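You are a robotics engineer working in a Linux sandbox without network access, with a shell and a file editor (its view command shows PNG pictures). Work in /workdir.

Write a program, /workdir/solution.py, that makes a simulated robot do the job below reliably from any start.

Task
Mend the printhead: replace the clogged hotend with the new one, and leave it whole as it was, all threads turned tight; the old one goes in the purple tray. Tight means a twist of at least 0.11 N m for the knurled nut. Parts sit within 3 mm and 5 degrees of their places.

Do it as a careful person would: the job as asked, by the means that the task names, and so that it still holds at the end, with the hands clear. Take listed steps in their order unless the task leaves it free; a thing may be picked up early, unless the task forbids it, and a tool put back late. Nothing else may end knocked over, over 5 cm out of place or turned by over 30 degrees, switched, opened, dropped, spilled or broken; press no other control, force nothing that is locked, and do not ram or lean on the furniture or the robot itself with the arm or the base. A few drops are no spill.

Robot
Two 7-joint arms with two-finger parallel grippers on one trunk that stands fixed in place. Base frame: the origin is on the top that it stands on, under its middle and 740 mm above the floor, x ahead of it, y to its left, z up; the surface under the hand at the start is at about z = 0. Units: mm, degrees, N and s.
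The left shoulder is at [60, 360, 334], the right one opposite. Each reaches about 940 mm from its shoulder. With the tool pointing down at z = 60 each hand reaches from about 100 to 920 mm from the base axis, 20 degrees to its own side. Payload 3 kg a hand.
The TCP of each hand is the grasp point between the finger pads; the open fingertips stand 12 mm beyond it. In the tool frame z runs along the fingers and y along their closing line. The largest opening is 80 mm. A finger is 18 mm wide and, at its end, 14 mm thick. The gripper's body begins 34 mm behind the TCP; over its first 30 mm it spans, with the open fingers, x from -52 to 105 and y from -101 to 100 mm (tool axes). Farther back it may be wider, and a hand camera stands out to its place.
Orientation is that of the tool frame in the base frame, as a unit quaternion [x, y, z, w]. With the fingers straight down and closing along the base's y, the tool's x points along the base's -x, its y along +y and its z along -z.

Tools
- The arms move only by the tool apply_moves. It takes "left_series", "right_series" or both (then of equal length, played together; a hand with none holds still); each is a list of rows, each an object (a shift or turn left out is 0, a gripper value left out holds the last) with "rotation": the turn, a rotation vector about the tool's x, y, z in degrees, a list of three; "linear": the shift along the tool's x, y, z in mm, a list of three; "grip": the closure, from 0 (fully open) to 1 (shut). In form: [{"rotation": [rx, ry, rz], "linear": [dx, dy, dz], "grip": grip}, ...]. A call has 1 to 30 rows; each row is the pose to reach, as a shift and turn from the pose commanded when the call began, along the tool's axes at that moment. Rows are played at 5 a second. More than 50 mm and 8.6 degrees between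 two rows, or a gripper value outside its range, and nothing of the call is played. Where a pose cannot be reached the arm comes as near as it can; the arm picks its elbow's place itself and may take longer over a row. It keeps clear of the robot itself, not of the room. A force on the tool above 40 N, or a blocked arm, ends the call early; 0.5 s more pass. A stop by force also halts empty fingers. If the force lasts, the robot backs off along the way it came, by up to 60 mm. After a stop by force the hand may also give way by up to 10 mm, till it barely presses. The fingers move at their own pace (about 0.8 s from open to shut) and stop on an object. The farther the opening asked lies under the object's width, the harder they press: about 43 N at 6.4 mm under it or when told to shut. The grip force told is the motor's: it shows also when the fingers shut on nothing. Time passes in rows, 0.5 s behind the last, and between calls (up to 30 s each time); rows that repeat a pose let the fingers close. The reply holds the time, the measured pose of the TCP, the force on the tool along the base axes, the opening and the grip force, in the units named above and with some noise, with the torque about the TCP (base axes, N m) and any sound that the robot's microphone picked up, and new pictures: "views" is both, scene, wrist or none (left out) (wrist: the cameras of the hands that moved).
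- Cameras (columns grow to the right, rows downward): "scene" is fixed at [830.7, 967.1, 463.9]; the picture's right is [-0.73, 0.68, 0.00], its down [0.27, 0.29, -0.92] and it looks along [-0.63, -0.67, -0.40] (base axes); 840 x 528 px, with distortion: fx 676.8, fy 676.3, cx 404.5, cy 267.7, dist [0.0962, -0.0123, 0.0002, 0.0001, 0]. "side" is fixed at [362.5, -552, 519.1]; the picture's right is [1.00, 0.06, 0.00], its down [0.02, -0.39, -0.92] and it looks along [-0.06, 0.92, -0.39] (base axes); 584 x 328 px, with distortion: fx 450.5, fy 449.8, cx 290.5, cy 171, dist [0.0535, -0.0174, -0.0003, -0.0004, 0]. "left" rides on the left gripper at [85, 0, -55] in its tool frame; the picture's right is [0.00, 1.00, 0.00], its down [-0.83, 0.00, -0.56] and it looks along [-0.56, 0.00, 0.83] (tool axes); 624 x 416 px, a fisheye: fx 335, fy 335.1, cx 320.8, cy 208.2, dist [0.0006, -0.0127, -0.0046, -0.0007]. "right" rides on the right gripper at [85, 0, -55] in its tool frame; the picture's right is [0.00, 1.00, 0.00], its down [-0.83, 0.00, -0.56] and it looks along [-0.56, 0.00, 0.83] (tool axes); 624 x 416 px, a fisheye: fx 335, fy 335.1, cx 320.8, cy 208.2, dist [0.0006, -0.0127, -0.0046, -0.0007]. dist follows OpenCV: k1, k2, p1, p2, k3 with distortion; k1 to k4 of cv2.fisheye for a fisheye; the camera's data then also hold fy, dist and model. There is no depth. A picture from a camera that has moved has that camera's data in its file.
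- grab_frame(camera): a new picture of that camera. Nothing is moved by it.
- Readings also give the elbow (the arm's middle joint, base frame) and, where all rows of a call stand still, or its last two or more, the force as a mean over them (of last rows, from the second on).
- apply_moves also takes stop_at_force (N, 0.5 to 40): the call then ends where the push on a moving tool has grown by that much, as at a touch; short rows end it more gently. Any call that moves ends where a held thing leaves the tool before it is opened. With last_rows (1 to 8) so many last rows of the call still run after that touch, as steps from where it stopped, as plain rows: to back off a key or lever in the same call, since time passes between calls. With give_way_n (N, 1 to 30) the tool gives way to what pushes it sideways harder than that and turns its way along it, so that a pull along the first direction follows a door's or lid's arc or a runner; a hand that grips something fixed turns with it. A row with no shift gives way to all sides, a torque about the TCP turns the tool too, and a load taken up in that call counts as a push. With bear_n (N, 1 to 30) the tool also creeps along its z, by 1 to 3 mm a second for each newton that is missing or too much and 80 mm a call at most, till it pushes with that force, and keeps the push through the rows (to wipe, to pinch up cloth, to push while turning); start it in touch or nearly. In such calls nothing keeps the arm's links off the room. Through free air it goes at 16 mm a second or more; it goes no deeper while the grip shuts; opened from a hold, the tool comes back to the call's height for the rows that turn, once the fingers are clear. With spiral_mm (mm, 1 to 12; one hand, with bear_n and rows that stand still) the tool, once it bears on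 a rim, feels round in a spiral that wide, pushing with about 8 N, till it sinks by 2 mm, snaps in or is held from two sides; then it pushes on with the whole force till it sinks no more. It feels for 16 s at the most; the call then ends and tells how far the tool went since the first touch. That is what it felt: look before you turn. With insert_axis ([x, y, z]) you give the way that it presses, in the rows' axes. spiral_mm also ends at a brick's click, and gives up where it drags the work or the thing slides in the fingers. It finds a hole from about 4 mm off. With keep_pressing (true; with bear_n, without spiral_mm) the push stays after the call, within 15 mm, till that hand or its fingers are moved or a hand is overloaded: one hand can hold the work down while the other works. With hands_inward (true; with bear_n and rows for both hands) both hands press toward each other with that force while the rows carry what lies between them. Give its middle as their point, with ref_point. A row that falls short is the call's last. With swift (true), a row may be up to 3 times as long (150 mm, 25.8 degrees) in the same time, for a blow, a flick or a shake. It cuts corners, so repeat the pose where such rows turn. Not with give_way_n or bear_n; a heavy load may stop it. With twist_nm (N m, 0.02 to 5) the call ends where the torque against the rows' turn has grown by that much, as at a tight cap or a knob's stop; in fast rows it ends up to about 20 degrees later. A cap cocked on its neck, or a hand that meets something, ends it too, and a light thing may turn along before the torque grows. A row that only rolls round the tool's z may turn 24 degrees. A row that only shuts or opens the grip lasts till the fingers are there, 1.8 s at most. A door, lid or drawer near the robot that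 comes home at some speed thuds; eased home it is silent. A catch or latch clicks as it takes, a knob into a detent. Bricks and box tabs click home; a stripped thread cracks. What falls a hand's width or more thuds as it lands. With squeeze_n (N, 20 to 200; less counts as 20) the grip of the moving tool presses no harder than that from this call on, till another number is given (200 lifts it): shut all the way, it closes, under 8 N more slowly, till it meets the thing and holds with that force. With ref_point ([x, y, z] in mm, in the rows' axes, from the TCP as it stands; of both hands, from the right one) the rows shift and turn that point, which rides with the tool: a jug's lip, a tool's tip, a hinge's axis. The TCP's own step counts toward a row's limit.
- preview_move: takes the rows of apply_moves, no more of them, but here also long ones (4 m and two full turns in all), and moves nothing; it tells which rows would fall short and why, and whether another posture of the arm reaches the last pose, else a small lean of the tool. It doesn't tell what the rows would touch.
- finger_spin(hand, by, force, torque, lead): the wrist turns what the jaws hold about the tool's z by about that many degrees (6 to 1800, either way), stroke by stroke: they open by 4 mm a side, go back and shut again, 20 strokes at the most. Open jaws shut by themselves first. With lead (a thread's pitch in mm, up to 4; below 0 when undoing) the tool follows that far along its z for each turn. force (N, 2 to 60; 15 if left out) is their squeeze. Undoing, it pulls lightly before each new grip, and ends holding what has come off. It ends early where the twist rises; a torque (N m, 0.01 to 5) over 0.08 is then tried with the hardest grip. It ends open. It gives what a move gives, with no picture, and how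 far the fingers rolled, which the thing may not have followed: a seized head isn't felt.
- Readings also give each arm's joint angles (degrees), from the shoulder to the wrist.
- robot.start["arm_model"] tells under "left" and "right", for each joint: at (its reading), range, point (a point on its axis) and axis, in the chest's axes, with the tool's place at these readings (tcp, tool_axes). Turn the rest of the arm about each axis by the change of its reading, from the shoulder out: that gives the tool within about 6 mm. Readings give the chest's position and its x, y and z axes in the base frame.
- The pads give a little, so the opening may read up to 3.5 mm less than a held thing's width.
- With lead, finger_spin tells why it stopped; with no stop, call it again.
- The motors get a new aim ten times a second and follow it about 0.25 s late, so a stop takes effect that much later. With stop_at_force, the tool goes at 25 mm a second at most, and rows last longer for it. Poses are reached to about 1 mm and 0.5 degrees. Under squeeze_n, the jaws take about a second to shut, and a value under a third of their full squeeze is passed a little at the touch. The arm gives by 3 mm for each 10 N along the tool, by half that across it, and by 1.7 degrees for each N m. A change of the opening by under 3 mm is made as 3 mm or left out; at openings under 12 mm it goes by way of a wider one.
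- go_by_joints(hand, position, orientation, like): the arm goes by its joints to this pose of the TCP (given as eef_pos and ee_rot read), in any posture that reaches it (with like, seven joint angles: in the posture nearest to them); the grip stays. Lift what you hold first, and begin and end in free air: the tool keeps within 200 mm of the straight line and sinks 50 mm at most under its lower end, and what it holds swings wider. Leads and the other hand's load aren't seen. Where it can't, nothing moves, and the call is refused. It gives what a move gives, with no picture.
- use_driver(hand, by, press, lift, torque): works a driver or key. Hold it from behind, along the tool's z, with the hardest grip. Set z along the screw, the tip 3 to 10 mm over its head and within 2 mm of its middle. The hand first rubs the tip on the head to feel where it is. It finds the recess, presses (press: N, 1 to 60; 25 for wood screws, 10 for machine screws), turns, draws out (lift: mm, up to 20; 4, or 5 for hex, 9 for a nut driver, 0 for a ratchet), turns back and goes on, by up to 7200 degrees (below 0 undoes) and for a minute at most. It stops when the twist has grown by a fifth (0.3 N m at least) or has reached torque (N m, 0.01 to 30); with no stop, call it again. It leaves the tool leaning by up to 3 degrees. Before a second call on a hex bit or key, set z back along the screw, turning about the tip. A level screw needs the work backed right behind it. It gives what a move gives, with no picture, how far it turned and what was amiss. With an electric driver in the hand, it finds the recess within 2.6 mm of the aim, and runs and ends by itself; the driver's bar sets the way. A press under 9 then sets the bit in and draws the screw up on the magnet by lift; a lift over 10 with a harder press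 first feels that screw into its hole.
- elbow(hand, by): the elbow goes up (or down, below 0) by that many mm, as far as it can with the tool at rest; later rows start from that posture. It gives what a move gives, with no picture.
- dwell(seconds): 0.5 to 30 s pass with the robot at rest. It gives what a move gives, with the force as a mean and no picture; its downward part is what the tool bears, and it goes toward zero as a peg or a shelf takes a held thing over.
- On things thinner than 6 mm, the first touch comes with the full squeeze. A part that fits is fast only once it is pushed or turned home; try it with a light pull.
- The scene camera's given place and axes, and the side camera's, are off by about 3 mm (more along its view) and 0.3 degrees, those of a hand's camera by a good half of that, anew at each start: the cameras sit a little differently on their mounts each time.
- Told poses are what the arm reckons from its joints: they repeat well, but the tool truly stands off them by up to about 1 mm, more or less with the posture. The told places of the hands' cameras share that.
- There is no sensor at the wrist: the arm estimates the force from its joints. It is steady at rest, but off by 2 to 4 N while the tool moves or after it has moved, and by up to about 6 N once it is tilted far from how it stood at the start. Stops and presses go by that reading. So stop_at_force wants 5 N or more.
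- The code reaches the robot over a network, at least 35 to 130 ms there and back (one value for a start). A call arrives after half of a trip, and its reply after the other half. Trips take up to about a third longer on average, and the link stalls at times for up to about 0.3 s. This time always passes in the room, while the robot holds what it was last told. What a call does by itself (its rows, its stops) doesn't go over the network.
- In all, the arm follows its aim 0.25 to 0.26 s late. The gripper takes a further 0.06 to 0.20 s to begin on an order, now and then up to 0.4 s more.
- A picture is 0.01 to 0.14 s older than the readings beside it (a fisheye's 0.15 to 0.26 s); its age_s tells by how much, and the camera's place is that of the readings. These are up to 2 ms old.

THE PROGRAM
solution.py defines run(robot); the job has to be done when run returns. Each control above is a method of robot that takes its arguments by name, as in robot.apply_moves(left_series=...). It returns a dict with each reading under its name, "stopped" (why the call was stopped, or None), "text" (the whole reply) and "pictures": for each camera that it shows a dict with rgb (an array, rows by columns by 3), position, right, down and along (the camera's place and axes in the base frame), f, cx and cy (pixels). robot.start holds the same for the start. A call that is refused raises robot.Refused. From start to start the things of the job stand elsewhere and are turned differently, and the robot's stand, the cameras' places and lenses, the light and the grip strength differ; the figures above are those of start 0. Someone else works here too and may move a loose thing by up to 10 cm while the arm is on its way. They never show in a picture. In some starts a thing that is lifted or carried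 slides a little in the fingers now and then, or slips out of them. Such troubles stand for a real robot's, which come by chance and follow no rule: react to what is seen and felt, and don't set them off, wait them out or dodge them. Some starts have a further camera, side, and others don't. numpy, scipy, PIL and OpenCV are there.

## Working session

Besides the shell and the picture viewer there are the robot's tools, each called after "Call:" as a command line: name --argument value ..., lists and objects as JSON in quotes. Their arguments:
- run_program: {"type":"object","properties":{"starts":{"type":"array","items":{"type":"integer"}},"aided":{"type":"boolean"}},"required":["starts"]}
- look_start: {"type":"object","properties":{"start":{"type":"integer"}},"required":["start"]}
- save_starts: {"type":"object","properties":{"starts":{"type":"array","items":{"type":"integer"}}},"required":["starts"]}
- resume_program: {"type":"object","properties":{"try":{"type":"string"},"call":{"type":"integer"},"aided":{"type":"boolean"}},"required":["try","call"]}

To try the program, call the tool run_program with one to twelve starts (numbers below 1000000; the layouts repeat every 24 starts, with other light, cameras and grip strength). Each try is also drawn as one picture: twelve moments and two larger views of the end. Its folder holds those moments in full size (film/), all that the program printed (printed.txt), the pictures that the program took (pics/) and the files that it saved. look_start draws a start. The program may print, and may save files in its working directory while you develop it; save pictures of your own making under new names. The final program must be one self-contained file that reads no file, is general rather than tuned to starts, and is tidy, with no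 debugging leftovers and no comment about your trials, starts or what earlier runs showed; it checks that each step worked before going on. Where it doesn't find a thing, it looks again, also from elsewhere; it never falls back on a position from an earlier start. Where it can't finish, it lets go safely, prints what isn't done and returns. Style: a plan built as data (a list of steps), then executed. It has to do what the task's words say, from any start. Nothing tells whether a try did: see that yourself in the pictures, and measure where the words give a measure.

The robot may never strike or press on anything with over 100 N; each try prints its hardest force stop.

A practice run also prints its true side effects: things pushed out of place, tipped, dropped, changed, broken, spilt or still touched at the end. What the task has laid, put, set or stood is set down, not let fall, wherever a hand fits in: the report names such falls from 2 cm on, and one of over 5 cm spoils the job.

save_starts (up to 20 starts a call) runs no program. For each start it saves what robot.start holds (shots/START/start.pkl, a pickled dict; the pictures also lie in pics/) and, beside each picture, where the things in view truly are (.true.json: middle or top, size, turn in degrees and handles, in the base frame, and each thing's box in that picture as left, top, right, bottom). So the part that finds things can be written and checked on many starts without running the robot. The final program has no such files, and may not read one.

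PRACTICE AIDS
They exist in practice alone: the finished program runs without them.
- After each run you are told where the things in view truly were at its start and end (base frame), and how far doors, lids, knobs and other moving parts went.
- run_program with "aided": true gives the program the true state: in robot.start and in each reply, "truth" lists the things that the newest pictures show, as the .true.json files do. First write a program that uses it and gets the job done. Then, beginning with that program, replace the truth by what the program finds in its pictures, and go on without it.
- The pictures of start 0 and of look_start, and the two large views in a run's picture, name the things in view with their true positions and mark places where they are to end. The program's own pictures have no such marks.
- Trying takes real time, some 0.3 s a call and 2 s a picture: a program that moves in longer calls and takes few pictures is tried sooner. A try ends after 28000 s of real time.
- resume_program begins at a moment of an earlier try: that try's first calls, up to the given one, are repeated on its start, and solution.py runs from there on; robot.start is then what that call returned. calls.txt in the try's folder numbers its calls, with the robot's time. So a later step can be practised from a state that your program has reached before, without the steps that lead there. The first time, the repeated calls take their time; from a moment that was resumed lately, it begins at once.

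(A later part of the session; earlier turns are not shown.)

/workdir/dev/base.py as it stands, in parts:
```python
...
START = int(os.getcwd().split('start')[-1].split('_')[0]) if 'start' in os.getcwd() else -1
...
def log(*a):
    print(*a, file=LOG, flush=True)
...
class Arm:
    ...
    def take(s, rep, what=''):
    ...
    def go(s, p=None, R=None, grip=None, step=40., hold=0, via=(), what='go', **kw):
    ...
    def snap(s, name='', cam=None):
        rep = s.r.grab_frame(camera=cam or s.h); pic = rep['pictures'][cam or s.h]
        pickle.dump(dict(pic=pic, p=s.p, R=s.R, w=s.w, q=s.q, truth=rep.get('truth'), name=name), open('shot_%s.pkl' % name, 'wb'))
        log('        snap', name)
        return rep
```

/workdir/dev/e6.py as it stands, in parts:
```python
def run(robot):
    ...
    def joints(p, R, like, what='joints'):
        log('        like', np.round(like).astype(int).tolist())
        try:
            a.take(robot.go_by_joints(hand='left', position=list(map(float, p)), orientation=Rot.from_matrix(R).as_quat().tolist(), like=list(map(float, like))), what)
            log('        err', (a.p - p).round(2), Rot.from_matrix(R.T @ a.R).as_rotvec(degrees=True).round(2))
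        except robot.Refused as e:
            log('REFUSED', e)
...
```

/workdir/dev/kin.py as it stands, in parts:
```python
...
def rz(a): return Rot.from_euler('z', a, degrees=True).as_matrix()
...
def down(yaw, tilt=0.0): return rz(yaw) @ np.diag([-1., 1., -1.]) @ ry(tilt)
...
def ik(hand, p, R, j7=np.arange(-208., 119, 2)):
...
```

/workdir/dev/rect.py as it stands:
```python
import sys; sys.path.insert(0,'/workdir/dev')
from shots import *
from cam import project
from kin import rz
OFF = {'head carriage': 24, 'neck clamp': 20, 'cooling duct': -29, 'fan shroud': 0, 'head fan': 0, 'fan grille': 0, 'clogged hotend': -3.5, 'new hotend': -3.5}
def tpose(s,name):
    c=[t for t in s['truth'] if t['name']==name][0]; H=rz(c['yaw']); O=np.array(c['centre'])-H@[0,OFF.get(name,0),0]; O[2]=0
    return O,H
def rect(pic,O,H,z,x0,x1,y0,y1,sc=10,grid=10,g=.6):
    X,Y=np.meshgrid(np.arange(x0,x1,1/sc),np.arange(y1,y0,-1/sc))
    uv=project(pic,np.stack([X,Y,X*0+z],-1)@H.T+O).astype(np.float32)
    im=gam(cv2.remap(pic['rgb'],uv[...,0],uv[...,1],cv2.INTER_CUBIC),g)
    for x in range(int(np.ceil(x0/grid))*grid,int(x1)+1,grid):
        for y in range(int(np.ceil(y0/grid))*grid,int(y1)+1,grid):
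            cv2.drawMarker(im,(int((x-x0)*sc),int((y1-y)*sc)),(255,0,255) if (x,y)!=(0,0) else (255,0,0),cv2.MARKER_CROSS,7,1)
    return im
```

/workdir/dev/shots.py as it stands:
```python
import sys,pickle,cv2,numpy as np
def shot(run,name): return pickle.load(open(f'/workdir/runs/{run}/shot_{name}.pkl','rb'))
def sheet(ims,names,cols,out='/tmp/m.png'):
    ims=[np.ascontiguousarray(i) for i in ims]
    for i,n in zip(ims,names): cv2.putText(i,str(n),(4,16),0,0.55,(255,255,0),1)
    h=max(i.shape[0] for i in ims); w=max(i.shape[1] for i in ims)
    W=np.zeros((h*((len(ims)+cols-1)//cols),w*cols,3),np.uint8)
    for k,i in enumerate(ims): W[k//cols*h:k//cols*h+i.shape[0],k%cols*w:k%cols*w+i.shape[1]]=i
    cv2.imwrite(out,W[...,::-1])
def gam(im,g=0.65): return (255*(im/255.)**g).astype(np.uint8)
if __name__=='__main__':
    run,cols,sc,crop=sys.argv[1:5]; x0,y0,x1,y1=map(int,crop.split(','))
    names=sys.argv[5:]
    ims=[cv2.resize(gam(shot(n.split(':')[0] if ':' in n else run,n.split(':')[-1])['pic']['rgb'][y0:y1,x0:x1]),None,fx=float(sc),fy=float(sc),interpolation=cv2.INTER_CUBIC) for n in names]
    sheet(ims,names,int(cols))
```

View /tmp/m.png

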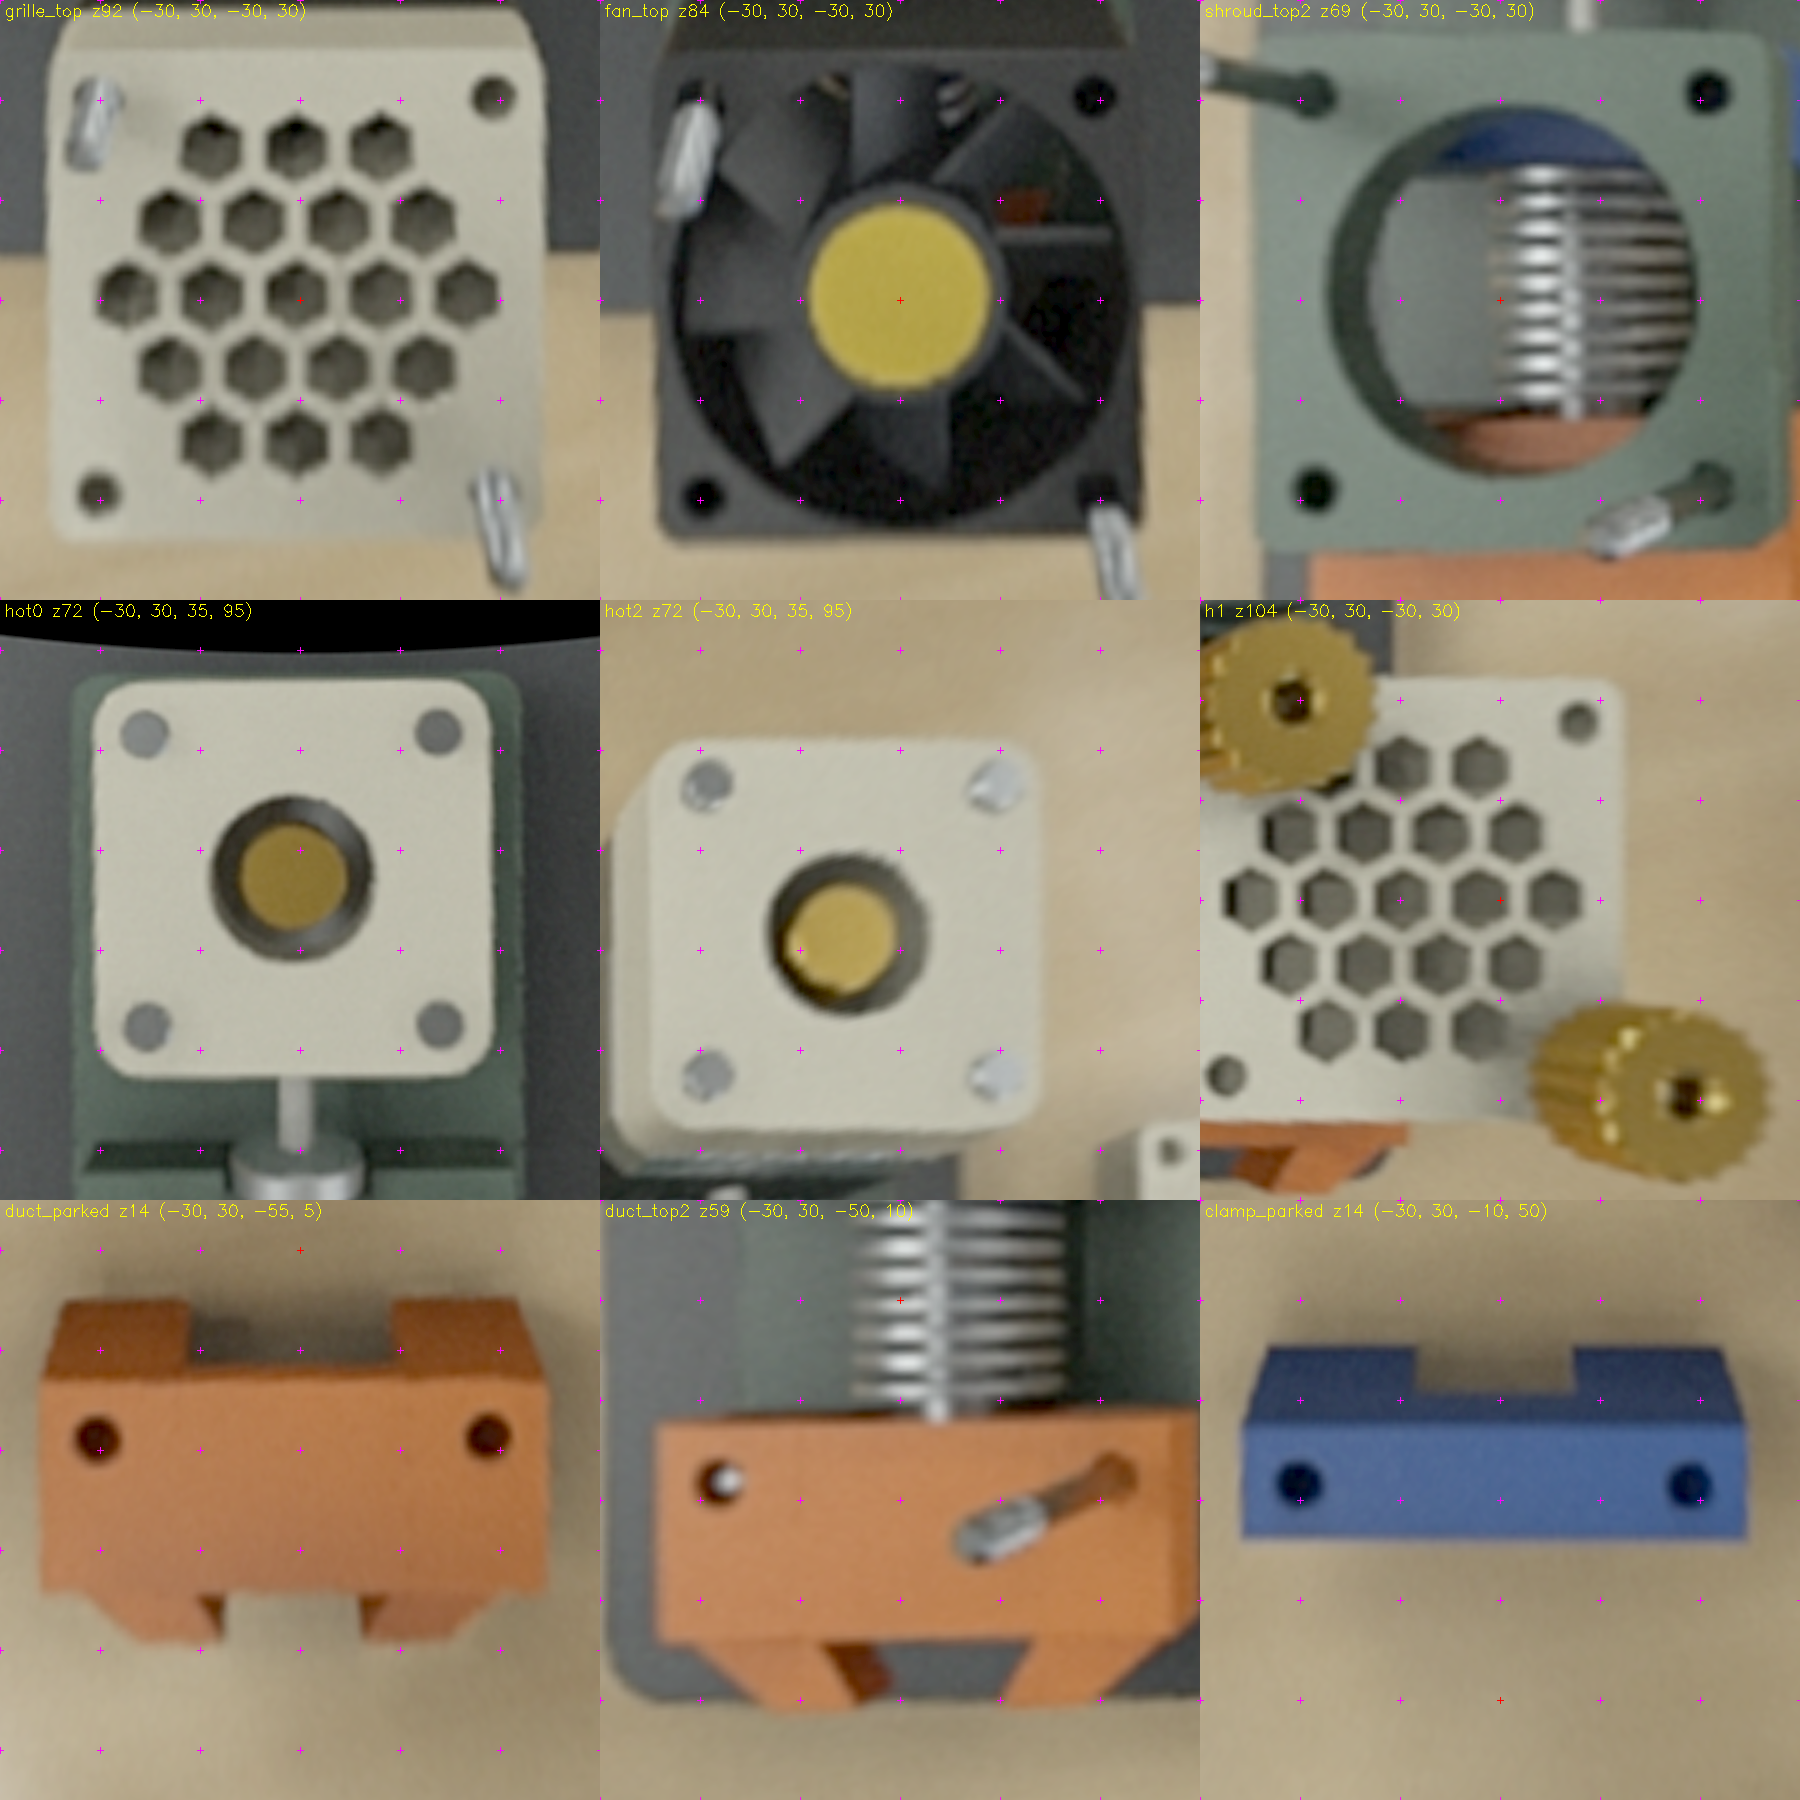

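```bash
cd /workdir; python3 - <<'E'
import sys; sys.path.insert(0,'/workdir/dev')
from rect import *
ims=[];names=[]
for n,part,z,box,sc in [('hot1','head carriage',45,(-30,30,-40,50),9),('hot2','head carriage',45,(-30,30,-40,50),9),('hot1','head carriage',54,(-30,30,-40,50),9),('hot2','head carriage',54,(-30,30,-40,50),9),('hot2','new hotend',11,(-30,30,-40,50),9),('duct_held','new hotend',11,(-30,30,-40,50),9),('hot1','head carriage',30,(-65,65,-60,110),4.2),('hot2','head carriage',30,(-65,65,-60,110),4.2)]:
    s=shot('006_start4',n); O,H=tpose(s,part); ims.append(rect(s['pic'],O,H,z,*box,sc=sc)); names.append(f'{n} z{z} {box}')
sheet(ims,names,4)
E
```

```text
(no output)
```

View /tmp/m.png

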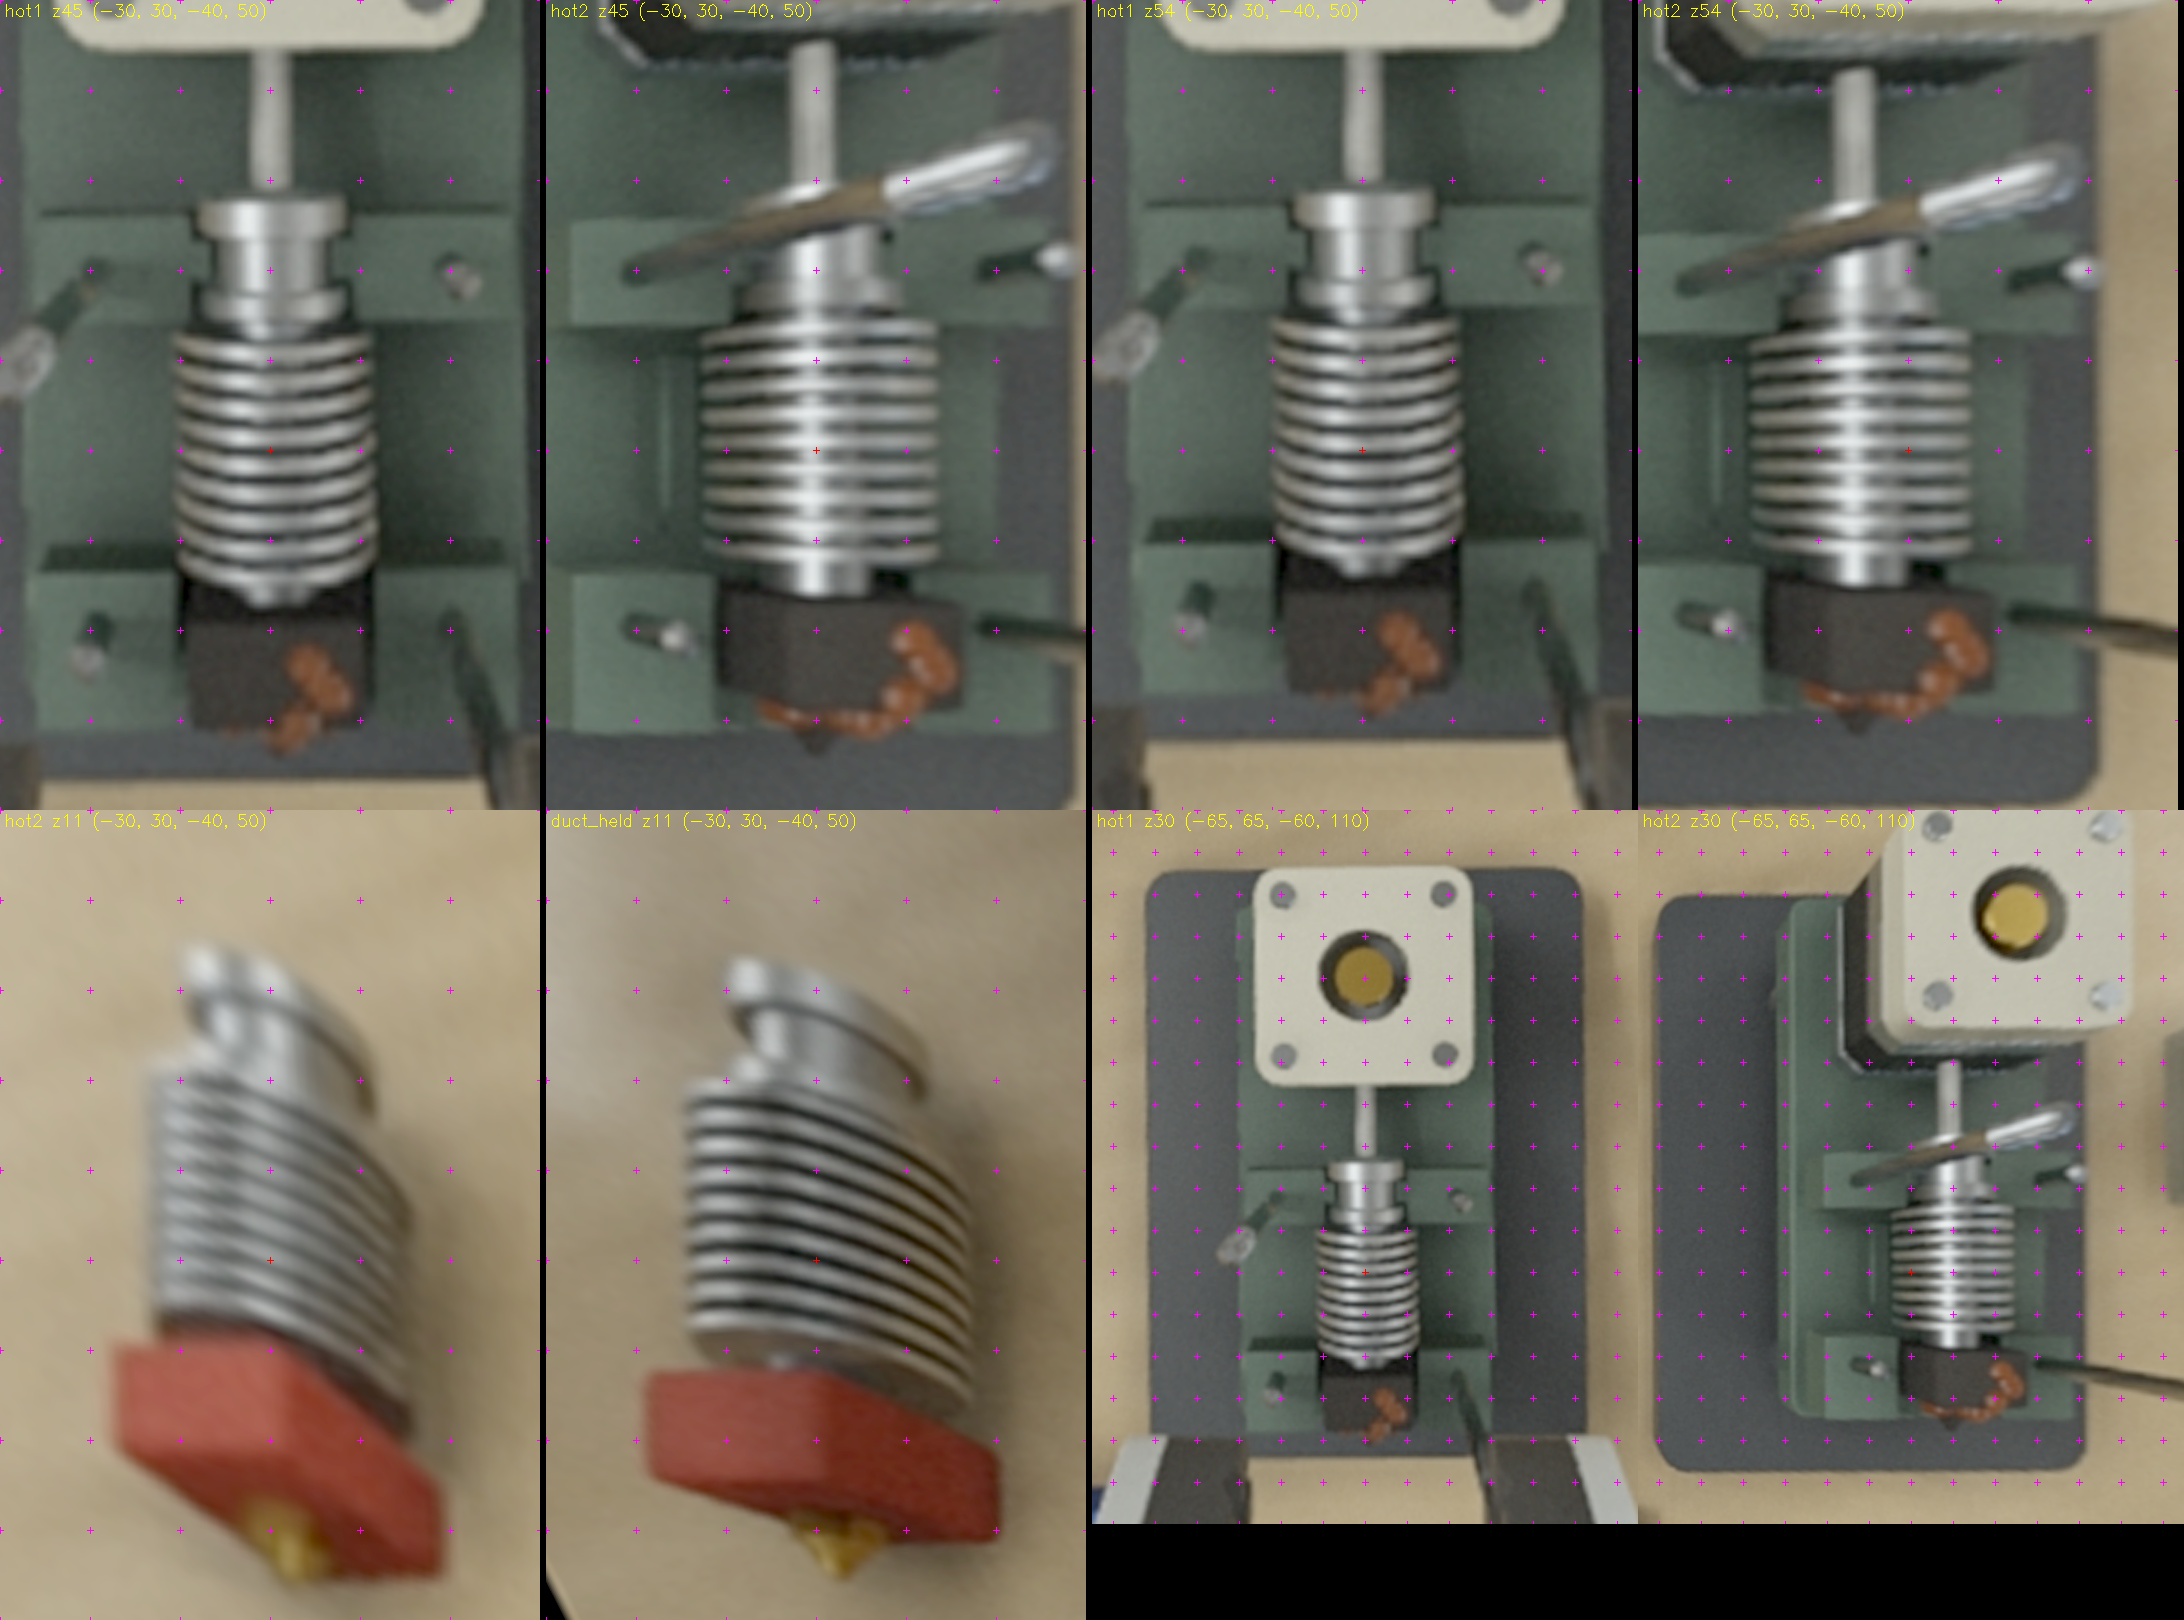

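```bash
mkdir -p /workdir/src; cd /workdir; cat > dev/fit0.py <<'E'
import numpy as np, cv2
from scipy.spatial.transform import Rotation as Rot
from scipy.ndimage import map_coordinates
def unit(v): return v / (np.linalg.norm(v, axis=-1, keepdims=True) + 1e-12)
def pose(x=0, y=0, z=0, rx=0, ry=0, rz=0):
    T = np.eye(4); T[:3, 3] = x, y, z; T[:3, :3] = Rot.from_rotvec([rx, ry, rz], degrees=True).as_matrix(); return T
def carry(T, P): return np.asarray(P, float) @ T[:3, :3].T + T[:3, 3]
inv = np.linalg.inv
def seg(a, b, n):
    a, b = np.array(a, float), np.array(b, float); t = ((np.arange(n) + .5) / n)[:, None]
    return np.hstack([a + t * (b - a), np.tile(unit(b - a), (n, 1))])
def ring(x, y, z, r, n):
    t = (np.arange(n) + .5) / n * 2 * np.pi
    return np.stack([x + r * np.cos(t), y + r * np.sin(t), z + 0 * t, -np.sin(t), np.cos(t), 0 * t], 1)
def rect(x, y0, y1, z, trim, nx, ny):
    return np.vstack([seg((-x + trim, y, z), (x - trim, y, z), nx) for y in (y0, y1)] + [seg((s, y0 + trim, z), (s, y1 - trim, z), ny) for s in (-x, x)])
def hidden(P, eye, boxes):
    if not len(boxes): return np.zeros(len(P), bool)
    B = np.array(boxes, float); d = (eye - P)[:, None] + 1e-9
    a, b = (B[:, 0::2] + .3 - P[:, None]) / d, (B[:, 1::2] - .3 - P[:, None]) / d
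    return (np.maximum(np.minimum(a, b).max(2), 0) < np.minimum(np.maximum(a, b).min(2), 1)).any(1)
class View:
    def __init__(s, pic, tool, w):
        s.pic = pic; s.tool = tool; s.w = w
        s.told = np.eye(4); s.told[:3, :3] = np.array([pic['right'], pic['down'], pic['along']]).T; s.told[:3, 3] = pic['position']
        s.img = cv2.GaussianBlur(pic['rgb'].astype(np.float32), (0, 0), .6)
    def project(s, P, mount=np.eye(4)):
        c = carry(inv(s.told @ mount), P); k = s.pic['dist']
        r = np.hypot(c[..., 0], c[..., 1]) + 1e-9; t = np.arctan2(r, c[..., 2]); t2 = t * t
        g = t * (1 + t2 * (k[0] + t2 * (k[1] + t2 * (k[2] + t2 * k[3])))) / r
        return c[..., :2] * g[..., None] * [s.pic['f'], s.pic['fy']] + [s.pic['cx'], s.pic['cy']]
    def visible(s, P, uv):
        h = s.w / 2
        B = [(-11, 11, -h - 17, -h + 1, -8, 14), (-11, 11, h - 1, h + 17, -8, 14), (-13, 13, -h - 30, -h - 3, -40, -8), (-13, 13, h + 3, h + 30, -40, -8), (-30, 23, -104, 104, -100, -32)]
        Ti = inv(s.tool)
        return ~hidden(carry(Ti, P), carry(Ti, s.told[:3, 3]), B) & (uv > 6).all(1) & (uv < np.array(s.img.shape[1::-1]) - 7).all(1)
    def edges(s, uv, n, reach):
        t = np.arange(-reach - 1, reach + 1.01, .5); side = n[:, ::-1] * [1, -1]
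        prof = 0
        for o in (-.7, 0, .7):
            q = ((uv + o * side)[:, None] + t[:, None] * n[:, None]).astype(np.float32)
            prof = prof + cv2.remap(s.img, q[..., 0], q[..., 1], cv2.INTER_CUBIC) / 3
        g = np.linalg.norm(prof[:, 2:] - prof[:, :-2], axis=2); t = t[1:-1]
        peak = (g[:, 1:-1] >= g[:, :-2]) & (g[:, 1:-1] > g[:, 2:])
        sc = peak * g[:, 1:-1] * np.exp(-.5 * (t[1:-1] / (.8 * reach)) ** 2)
        k = sc.argmax(1) + 1; i = np.arange(len(k)); a, b, c = g[i, k - 1], g[i, k], g[i, k + 1]
        off = t[k] + .25 * (a - c) / np.minimum(a - 2 * b + c, -1e-6)
        return np.where(sc.max(1) > 0, off, 0), b * (sc.max(1) > 0)
def solve(views, model, x0, sig, reaches=(6, 4, 3, 2, 2, 1.5, 1.5), verbose=False):
    """model(x, i) -> edges (N,6) in object frame, boxes, T, mount"""
    x = np.array(x0, float); sig = np.array(sig, float)
    def proj(x, i, shift=0):
        E, B, T, M = model(x, i); return views[i].project(carry(T, E[:, :3] + shift * E[:, 3:]), M)
    for reach in reaches:
        A = np.diag(1 / sig ** 2); g = (np.array(x0) - x) / sig ** 2; Js, rs, ws, info = [], [], [], []
        for i, v in enumerate(views):
            E, B, T, M = model(x, i); uv = proj(x, i)
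            ok = v.visible(carry(T, E[:, :3]), uv) & ~hidden(E[:, :3], carry(inv(T), v.told[:3, 3]), B)
            n = unit(proj(x, i, .3) - uv)[:, ::-1] * [1, -1]
            off, st = v.edges(uv[ok], n[ok], reach)
            J = np.stack([((proj(x + 1e-3 * np.eye(len(x))[k], i) - uv) * n).sum(1)[ok] / 1e-3 for k in range(len(x))], 1)
            Js.append(J); rs.append(off); ws.append(np.clip((st - 3) / 10, 0, 1)); info.append((uv[ok], n[ok], off, ws[-1]))
        J, r, w0 = np.vstack(Js), np.hstack(rs), np.hstack(ws); d = np.zeros(len(x))
        for it in range(8):
            w = w0 / (1 + ((r - J @ d) / (reach / 4)) ** 2) ** 2 / .5 ** 2
            Hs = A + J.T @ (J * w[:, None]); d = np.linalg.solve(Hs, g + J.T @ (w * r))
        x += d
    res = r - J @ d
    return x, np.sqrt(np.diag(inv(Hs))), ((np.abs(res) < .6) * (w0 > .2)).mean(), info
def draw(v, inf, box, sc):
    x0, y0, x1, y1 = box
    im = cv2.resize((255 * (v.pic['rgb'][y0:y1, x0:x1] / 255.) ** .65).astype(np.uint8), None, fx=sc, fy=sc, interpolation=cv2.INTER_CUBIC)
    for (u, w), o, ww in zip(inf[0], inf[2], inf[3]):
        cv2.circle(im, (int(((u - x0 + .5) * sc - .5) * 8), int(((w - y0 + .5) * sc - .5) * 8)), 10, (0, 255, 0) if abs(o) < .6 and ww > .2 else (255, 0, 0) if ww > .2 else (0, 0, 255), -1, cv2.LINE_AA, 3)
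    return im
def view(s):
    T = np.eye(4); T[:3, :3] = s['R']; T[:3, 3] = s['p']; return View(s['pic'], T, s['w'])
E
cat > dev/b1.py <<'E'
import sys; sys.path.insert(0,'/workdir/dev')
from rect import shot,tpose,sheet
from fit0 import *
np.set_printoptions(precision=2,suppress=True,linewidth=200)
G=dict(zb=8,bx=58,by0=-54,by1=102,zm=65,ym=66,mx=21,rr=8.5,rb=5.5,zbr=65,sp=15.5,rs=2.5,zs=65.5,hp=8.5,hr=3.2,gx=25,hh=2.2,zg=27,px=29,py0=-32,py1=92,nr=8.7,dx=26,dy0=-14,dy1=-32)
def hexes(g,z):
    out=[]
    for a in range(-2,3):
        for b in range(-2,3):
            if abs(a+b)<=2:
                c=np.array([(a+b/2)*g['hp'],b*g['hp']*.866,z])
                for t in np.radians(np.arange(0,360,60)):
                    out.append([*(c+g['hr']*np.array([np.cos(t),np.sin(t),0])),-np.sin(t),np.cos(t),0])
    return np.array(out)
def head(g,full):
    E=[rect(g['bx'],g['by0'],g['by1'],z,10,14,20) for z in (0,g['zb'])]
    E+=[rect(g['mx'],g['ym']-g['mx'],g['ym']+g['mx'],g['zm'],6,10,10),ring(0,g['ym'],g['zm'],g['rr'],20),ring(0,g['ym'],g['zbr'],g['rb'],14)]
    E+=[ring(a*g['sp'],g['ym']+b*g['sp'],g['zs'],g['rs'],8) for a in(-1,1) for b in(-1,1)]
    E+=[rect(g['px'],g['py0'],g['py1'],g['zg'],6,6,16)]
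    B=[(-g['bx'],g['bx'],g['by0'],g['by1'],0,g['zb']),(-g['px'],g['px'],g['py0'],g['py1'],20,g['zg']),(-22,22,g['ym']-22,g['ym']+22,g['zg'],g['zm']),(-26,26,-32,-14,27,45),(-26,26,14,26,27,45),(-11,11,-30,28,34,56)]
    if full:
        E+=[hexes(g,92),rect(g['gx'],-g['gx'],g['gx'],92,4,12,12),ring(20,20,92,g['hh'],8),ring(-20,-20,92,g['hh'],8),ring(-20,20,104,g['nr'],16),ring(20,-20,104,g['nr'],16)]
        B+=[(-26.5,26.5,-26.5,26.5,45,69),(-25,25,-25,25,69,92),(-29,-11,11,29,92,104),(11,29,-29,-11,92,104),(-26,26,-44,-14,45,59)]
    return np.vstack(E),B
if __name__=='__main__':
  for run in ('006_start4','006_start28','006_start52'):
    names=['h0','h1','h2']+(['hot0','hot1','hot2'] if run!='006_start52' else [])
    S=[shot(run,n) for n in names]; V=[view(s) for s in S]
    T0=[]
    for s in (S[0],S[-1]):
        O,H=tpose(s,'head carriage'); T=np.eye(4); T[:3,:3]=H; T[:3,3]=O; T0.append(T)
    K=[k for k in G if k not in('dx','dy0','dy1')]
    def model(x,i):
        g=dict(G,**dict(zip(K,x[12:]))); k=i//3
        return *head(g,k==0),T0[k]@pose(x[3*k],x[3*k+1],0,0,0,x[3*k+2]),pose(*x[6:12])
    x0=[0]*12+[G[k] for k in K]; sig=[3]*6+[1.5,1.5,2.5,.2,.2,.2]+[3]*len(K)
    x,sd,q,info=solve(V,model,x0,sig)
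    print(run,q,x[:6],'mount',x[6:12],sd[6:12]); print({k:round(float(v),2) for k,v in zip(K,x[12:])})
    if run=='006_start4': sheet([draw(v,i,(170,0,540,320),1.7) for v,i in zip(V,info)],names,3)
E
time python3 dev/b1.py
```

```text
006_start4 0.6967948717948718 [-0.85  0.01 -0.44  0.14 -0.14 -0.1 ] mount [ 0.26  0.45 -2.77  0.2  -0.07  0.51] [0.13 0.14 0.19 0.05 0.05 0.07]
{'zb': 10.82, 'bx': 58.63, 'by0': -53.95, 'by1': 103.53, 'zm': 65.9, 'ym': 66.59, 'mx': 21.24, 'rr': 8.9, 'rb': 5.5, 'zbr': 65.0, 'sp': 15.61, 'rs': 2.54, 'zs': 66.85, 'hp': 8.64, 'hr': 3.27, 'gx': 25.28, 'hh': 2.29, 'zg': 32.15, 'px': 30.55, 'py0': -31.99, 'py1': 90.82, 'nr': 8.75}
006_start28 0.7482108002602472 [ 0.07  0.53 -0.44  0.17 -0.01 -0.35] mount [ 0.46 -0.23 -0.96 -0.11 -0.07  0.32] [0.11 0.12 0.19 0.05 0.04 0.06]
{'zb': 12.41, 'bx': 57.64, 'by0': -53.69, 'by1': 101.33, 'zm': 66.35, 'ym': 65.54, 'mx': 20.96, 'rr': 8.7, 'rb': 5.5, 'zbr': 65.0, 'sp': 15.35, 'rs': 2.51, 'zs': 67.25, 'hp': 8.55, 'hr': 3.17, 'gx': 24.87, 'hh': 2.15, 'zg': 28.31, 'px': 30.99, 'py0': -32.0, 'py1': 92.14, 'nr': 8.5}
006_start52 0.8315270935960591 [-0.53  0.49 -0.04  0.    0.    0.  ] mount [-0.53  0.47 -0.01 -0.1   0.26  0.17] [0.3  0.14 0.19 0.06 0.11 0.16]
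{'zb': 11.53, 'bx': 58.41, 'by0': -54.31, 'by1': 102.83, 'zm': 65.99, 'ym': 66.32, 'mx': 21.12, 'rr': 8.97, 'rb': 5.5, 'zbr': 65.0, 'sp': 15.47, 'rs': 2.51, 'zs': 67.72, 'hp': 8.65, 'hr': 3.34, 'gx': 25.1, 'hh': 2.34, 'zg': 32.81, 'px': 30.03, 'py0': -32.0, 'py1': 91.53, 'nr': 8.47}
real	0m13.488s
user	0m15.585s
sys	0m0.254s
```

View /tmp/m.png

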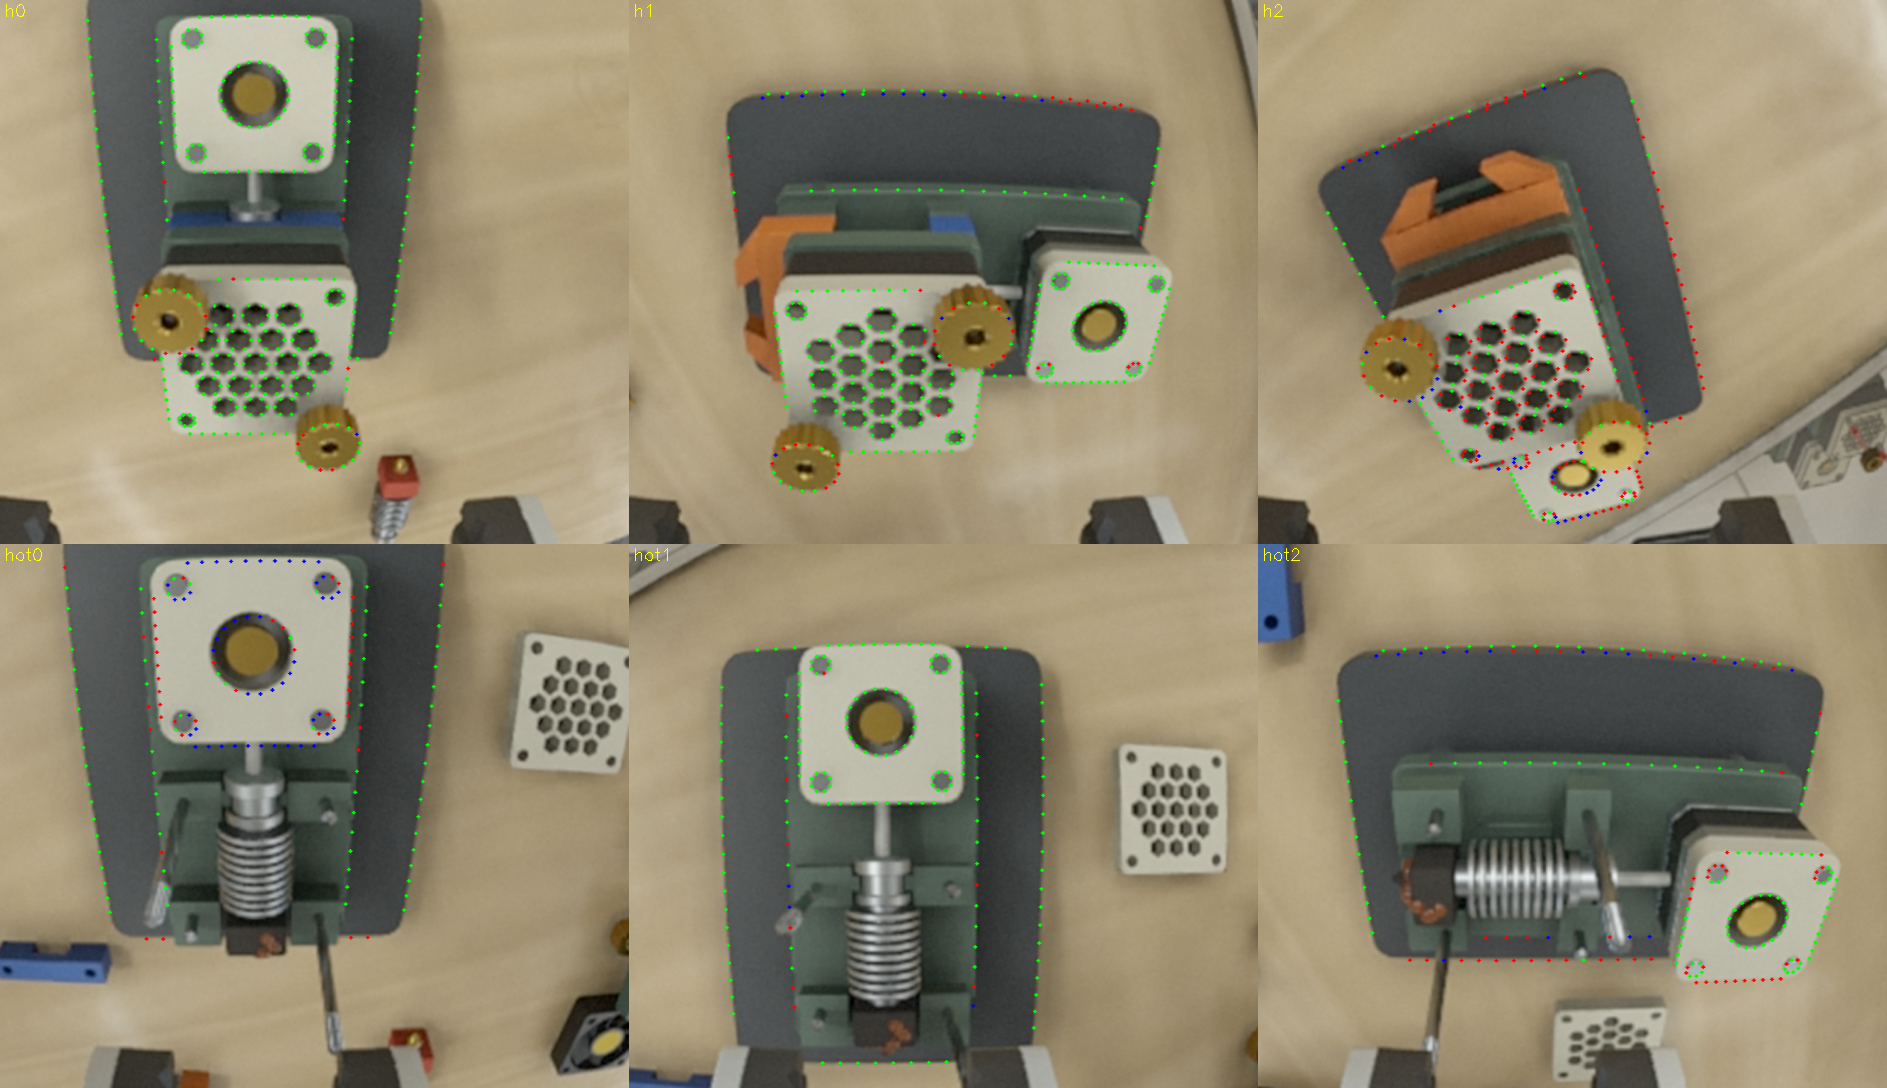

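```bash
cd /workdir; cat > dev/b2.py <<'E'
import sys; sys.path.insert(0,'/workdir/dev')
from b1 import *
G.update(zb=11,zm=66,zs=67,zbr=66.5,zg=30,px=30,rr=8.8,hp=8.6)
for run in ('006_start4','006_start28'):
    names=['h0','h1','h2','hot0','hot1','hot2']
    S=[shot(run,n) for n in names]; V=[view(s) for s in S]
    T0=[]
    for s in S:
        O,H=tpose(s,'head carriage'); T=np.eye(4); T[:3,:3]=H; T[:3,3]=O; T0.append(T)
    K=[k for k in G if k not in('dx','dy0','dy1','bx','gx')]; n=6*len(S)
    def model(x,i):
        g=dict(G,**dict(zip(K,x[n:]))); 
        return *head(g,i<3),T0[i]@pose(0,0,60)@pose(*x[6*i:6*i+6])@pose(0,0,-60),np.eye(4)
    x0=[0]*n+[G[k] for k in K]; sig=[3,3,3,1,1,1]*len(S)+[2]*len(K)
    x,sd,q,info=solve(V,model,x0,sig,(6,4,3,2,1.5,1.5))
    print(run,q); print(x[:n].reshape(-1,6)); print({k:round(float(v),2) for k,v in zip(K,x[n:])}); print([s['pic']['age_s'] for s in S])
    if run=='006_start4': sheet([draw(v,i,(170,0,540,320),1.7) for v,i in zip(V,info)],names,3)
E
time python3 dev/b2.py
```

```text
006_start4 0.8826170622193714
[[-1.04 -0.99 -1.27 -0.04  0.2   0.04]
 [ 0.16  0.01 -1.37 -0.07 -0.01 -0.07]
 [ 0.21  0.82 -2.03 -0.18 -0.08 -0.21]
 [-0.37 -0.04 -1.62  0.29 -0.17  0.4 ]
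 [ 0.49 -0.22 -2.27  0.18  0.1   0.55]
 [ 1.29  0.49 -2.31 -0.2   0.14  0.2 ]]
{'zb': 11.95, 'by0': -54.28, 'by1': 102.01, 'zm': 65.88, 'ym': 66.01, 'mx': 21.09, 'rr': 8.86, 'rb': 5.5, 'zbr': 66.5, 'sp': 15.49, 'rs': 2.53, 'zs': 66.9, 'hp': 8.59, 'hr': 3.25, 'hh': 2.26, 'zg': 32.68, 'px': 30.28, 'py0': -32.0, 'py1': 91.11, 'nr': 8.58}
[0.214, 0.225, 0.213, 0.236, 0.218, 0.227]
006_start28 0.8560260586319218
[[-0.27 -0.   -1.16  0.29  0.07 -0.09]
 [ 0.61 -0.14 -0.46 -0.33  0.33 -0.15]
 [ 0.66  1.   -1.16 -0.3  -0.23 -0.15]
 [-0.17 -0.81 -0.54 -0.29  0.06 -0.05]
 [ 0.28 -0.4  -0.99 -0.06  0.24  0.06]
 [ 0.02 -0.58 -0.55 -0.08  0.33 -0.22]]
{'zb': 11.28, 'by0': -53.68, 'by1': 102.15, 'zm': 66.44, 'ym': 65.75, 'mx': 20.96, 'rr': 8.73, 'rb': 5.5, 'zbr': 66.5, 'sp': 15.35, 'rs': 2.48, 'zs': 67.36, 'hp': 8.58, 'hr': 3.19, 'hh': 2.18, 'zg': 29.37, 'px': 30.82, 'py0': -32.0, 'py1': 92.76, 'nr': 8.23}
[0.162, 0.174, 0.156, 0.169, 0.155, 0.159]
real	0m14.161s
user	0m15.567s
sys	0m0.149s
```

```bash
cd /workdir; cat > dev/e7.py <<'E'
def joints(a, p, R, like, what='joints'):
    try:
        a.take(a.r.go_by_joints(hand=a.h, position=list(map(float, p)), orientation=Rot.from_matrix(R).as_quat().tolist(), like=list(map(float, like))), what)
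        log('        err', (a.p - p).round(2))
    except a.r.Refused as e:
        log('REFUSED', e); print('refused', what)
def normal(a, p, R):
    Q, E, W = ik(a.h, p, R); return Q[np.argmin(np.abs(Q[:, 4]) + np.abs(Q[:, 2]))]
def run(robot):
    L, Rr = Arm(robot, 'left'), Arm(robot, 'right')
    def view(a, az, r, z, pitch, name=None):
        sg = 1 if a.h == 'left' else -1
        p = np.array([60, 360 * sg, z]) + r * rz(sg * az)[:, 0]; R = down(sg * az, pitch)
        joints(a, p, R, normal(a, p, R), 'view')
        if name:
            a.take(robot.dwell(seconds=.5), 'dwell'); a.snap(a.h + name)
    for a in (L, Rr): a.go([a.p[0], a.p[1], 420], step=50)
    view(L, 45, 470, 430, 35, '0'); view(Rr, 25, 520, 430, 25, '0'); view(Rr, -15, 620, 430, 25, '1'); view(Rr, -55, 450, 430, 40, '2'); view(Rr, 60, 450, 430, 0)
    view(L, 0, 560, 430, 25, '1'); view(L, -50, 450, 430, 40, '2')
    T = robot.start['truth']
    rep = robot.grab_frame(camera='scene')
    if START % 24 in (1, 4, 5, 8, 9, 10):
        O, H, yaw = head(robot.start); a = Rr
        view(L, 90, 450, 430, 0)
        p = O + [0, 0, 330]; R = down(yaw - 90); joints(a, p, R, normal(a, p, R))
        for k, (dy, z, pitch) in enumerate([(0, 150, 0), (0, 128, 0), (90, 128, 0), (180, 128, 0), (-90, 128, 0), (0, 128, 0), (0, 140, 25)]):
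            p = O + [0, 0, z]; R = down(yaw - 90 + dy, pitch); joints(a, p, R, normal(a, p, R)); a.snap('c%d_now' % k)
            a.take(robot.dwell(seconds=.5), 'dwell'); a.snap('c%d' % k)
            if k == 1: a.take(robot.dwell(seconds=2), 'dwell'); a.snap('c%d_late' % k)
        R = down(yaw - 90)
        for k, sw in enumerate((-35, 35)):
            p = O + [0, 0, 128]; Q, E, W = ik(a.h, p, R); q = Q[np.argmin(np.abs(Q[:, 2] - sw) + np.abs(Q[:, 4]) * .1)]
            joints(a, p, R, q); a.take(robot.dwell(seconds=.5), 'dwell'); a.snap('s%d' % k)
    print('done')
E
cat dev/base.py dev/kin.py dev/e7.py > solution.py; python3 - <<'E'
import sys; sys.path.insert(0,'/workdir/dev')
from kin import *
np.set_printoptions(precision=1,suppress=True,linewidth=200)
for az,r,z,pitch in [(45,470,430,35),(25,520,430,25),(-15,620,430,25),(-55,450,430,40),(60,450,430,0)]:
    p=np.array([60,-360,z])+r*rz(-az)[:,0]; R=down(-az,pitch); Q,E,W=ik('right',p,R); print(R[:,2],Q[np.argmin(np.abs(Q[:,4])+np.abs(Q[:,2]))],p+R@[85,0,-55],R@[-.56,0,.83])
E
```

```text
[-0.4  0.4 -0.8] [-45.    7.7   0.   92.4   0.  114.9   0. ] [ 365.4 -665.4  523.8] [-0.  0. -1.]
[-0.4  0.2 -0.9] [-25.    9.9  -0.   88.7   0.  106.3   0. ] [ 482.5 -557.   515.8] [ 0.1 -0.1 -1. ]
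[-0.4 -0.1 -0.9] [ 15.   35.7   0.   49.8  -0.  119.5   0. ] [ 606.9 -213.5  515.8] [ 0.2  0.  -1. ]
[-0.4 -0.5 -0.8] [ 55.    7.5   0.   93.4  -0.  119.1   0. ] [301.  -15.8 526.8] [-0.1 -0.1 -1. ]
[ 0.  0. -1.] [-60.  -19.9   0.  125.3   0.   74.6   0. ] [ 242.5 -676.1  485. ] [ 0.3 -0.5 -0.8]
```

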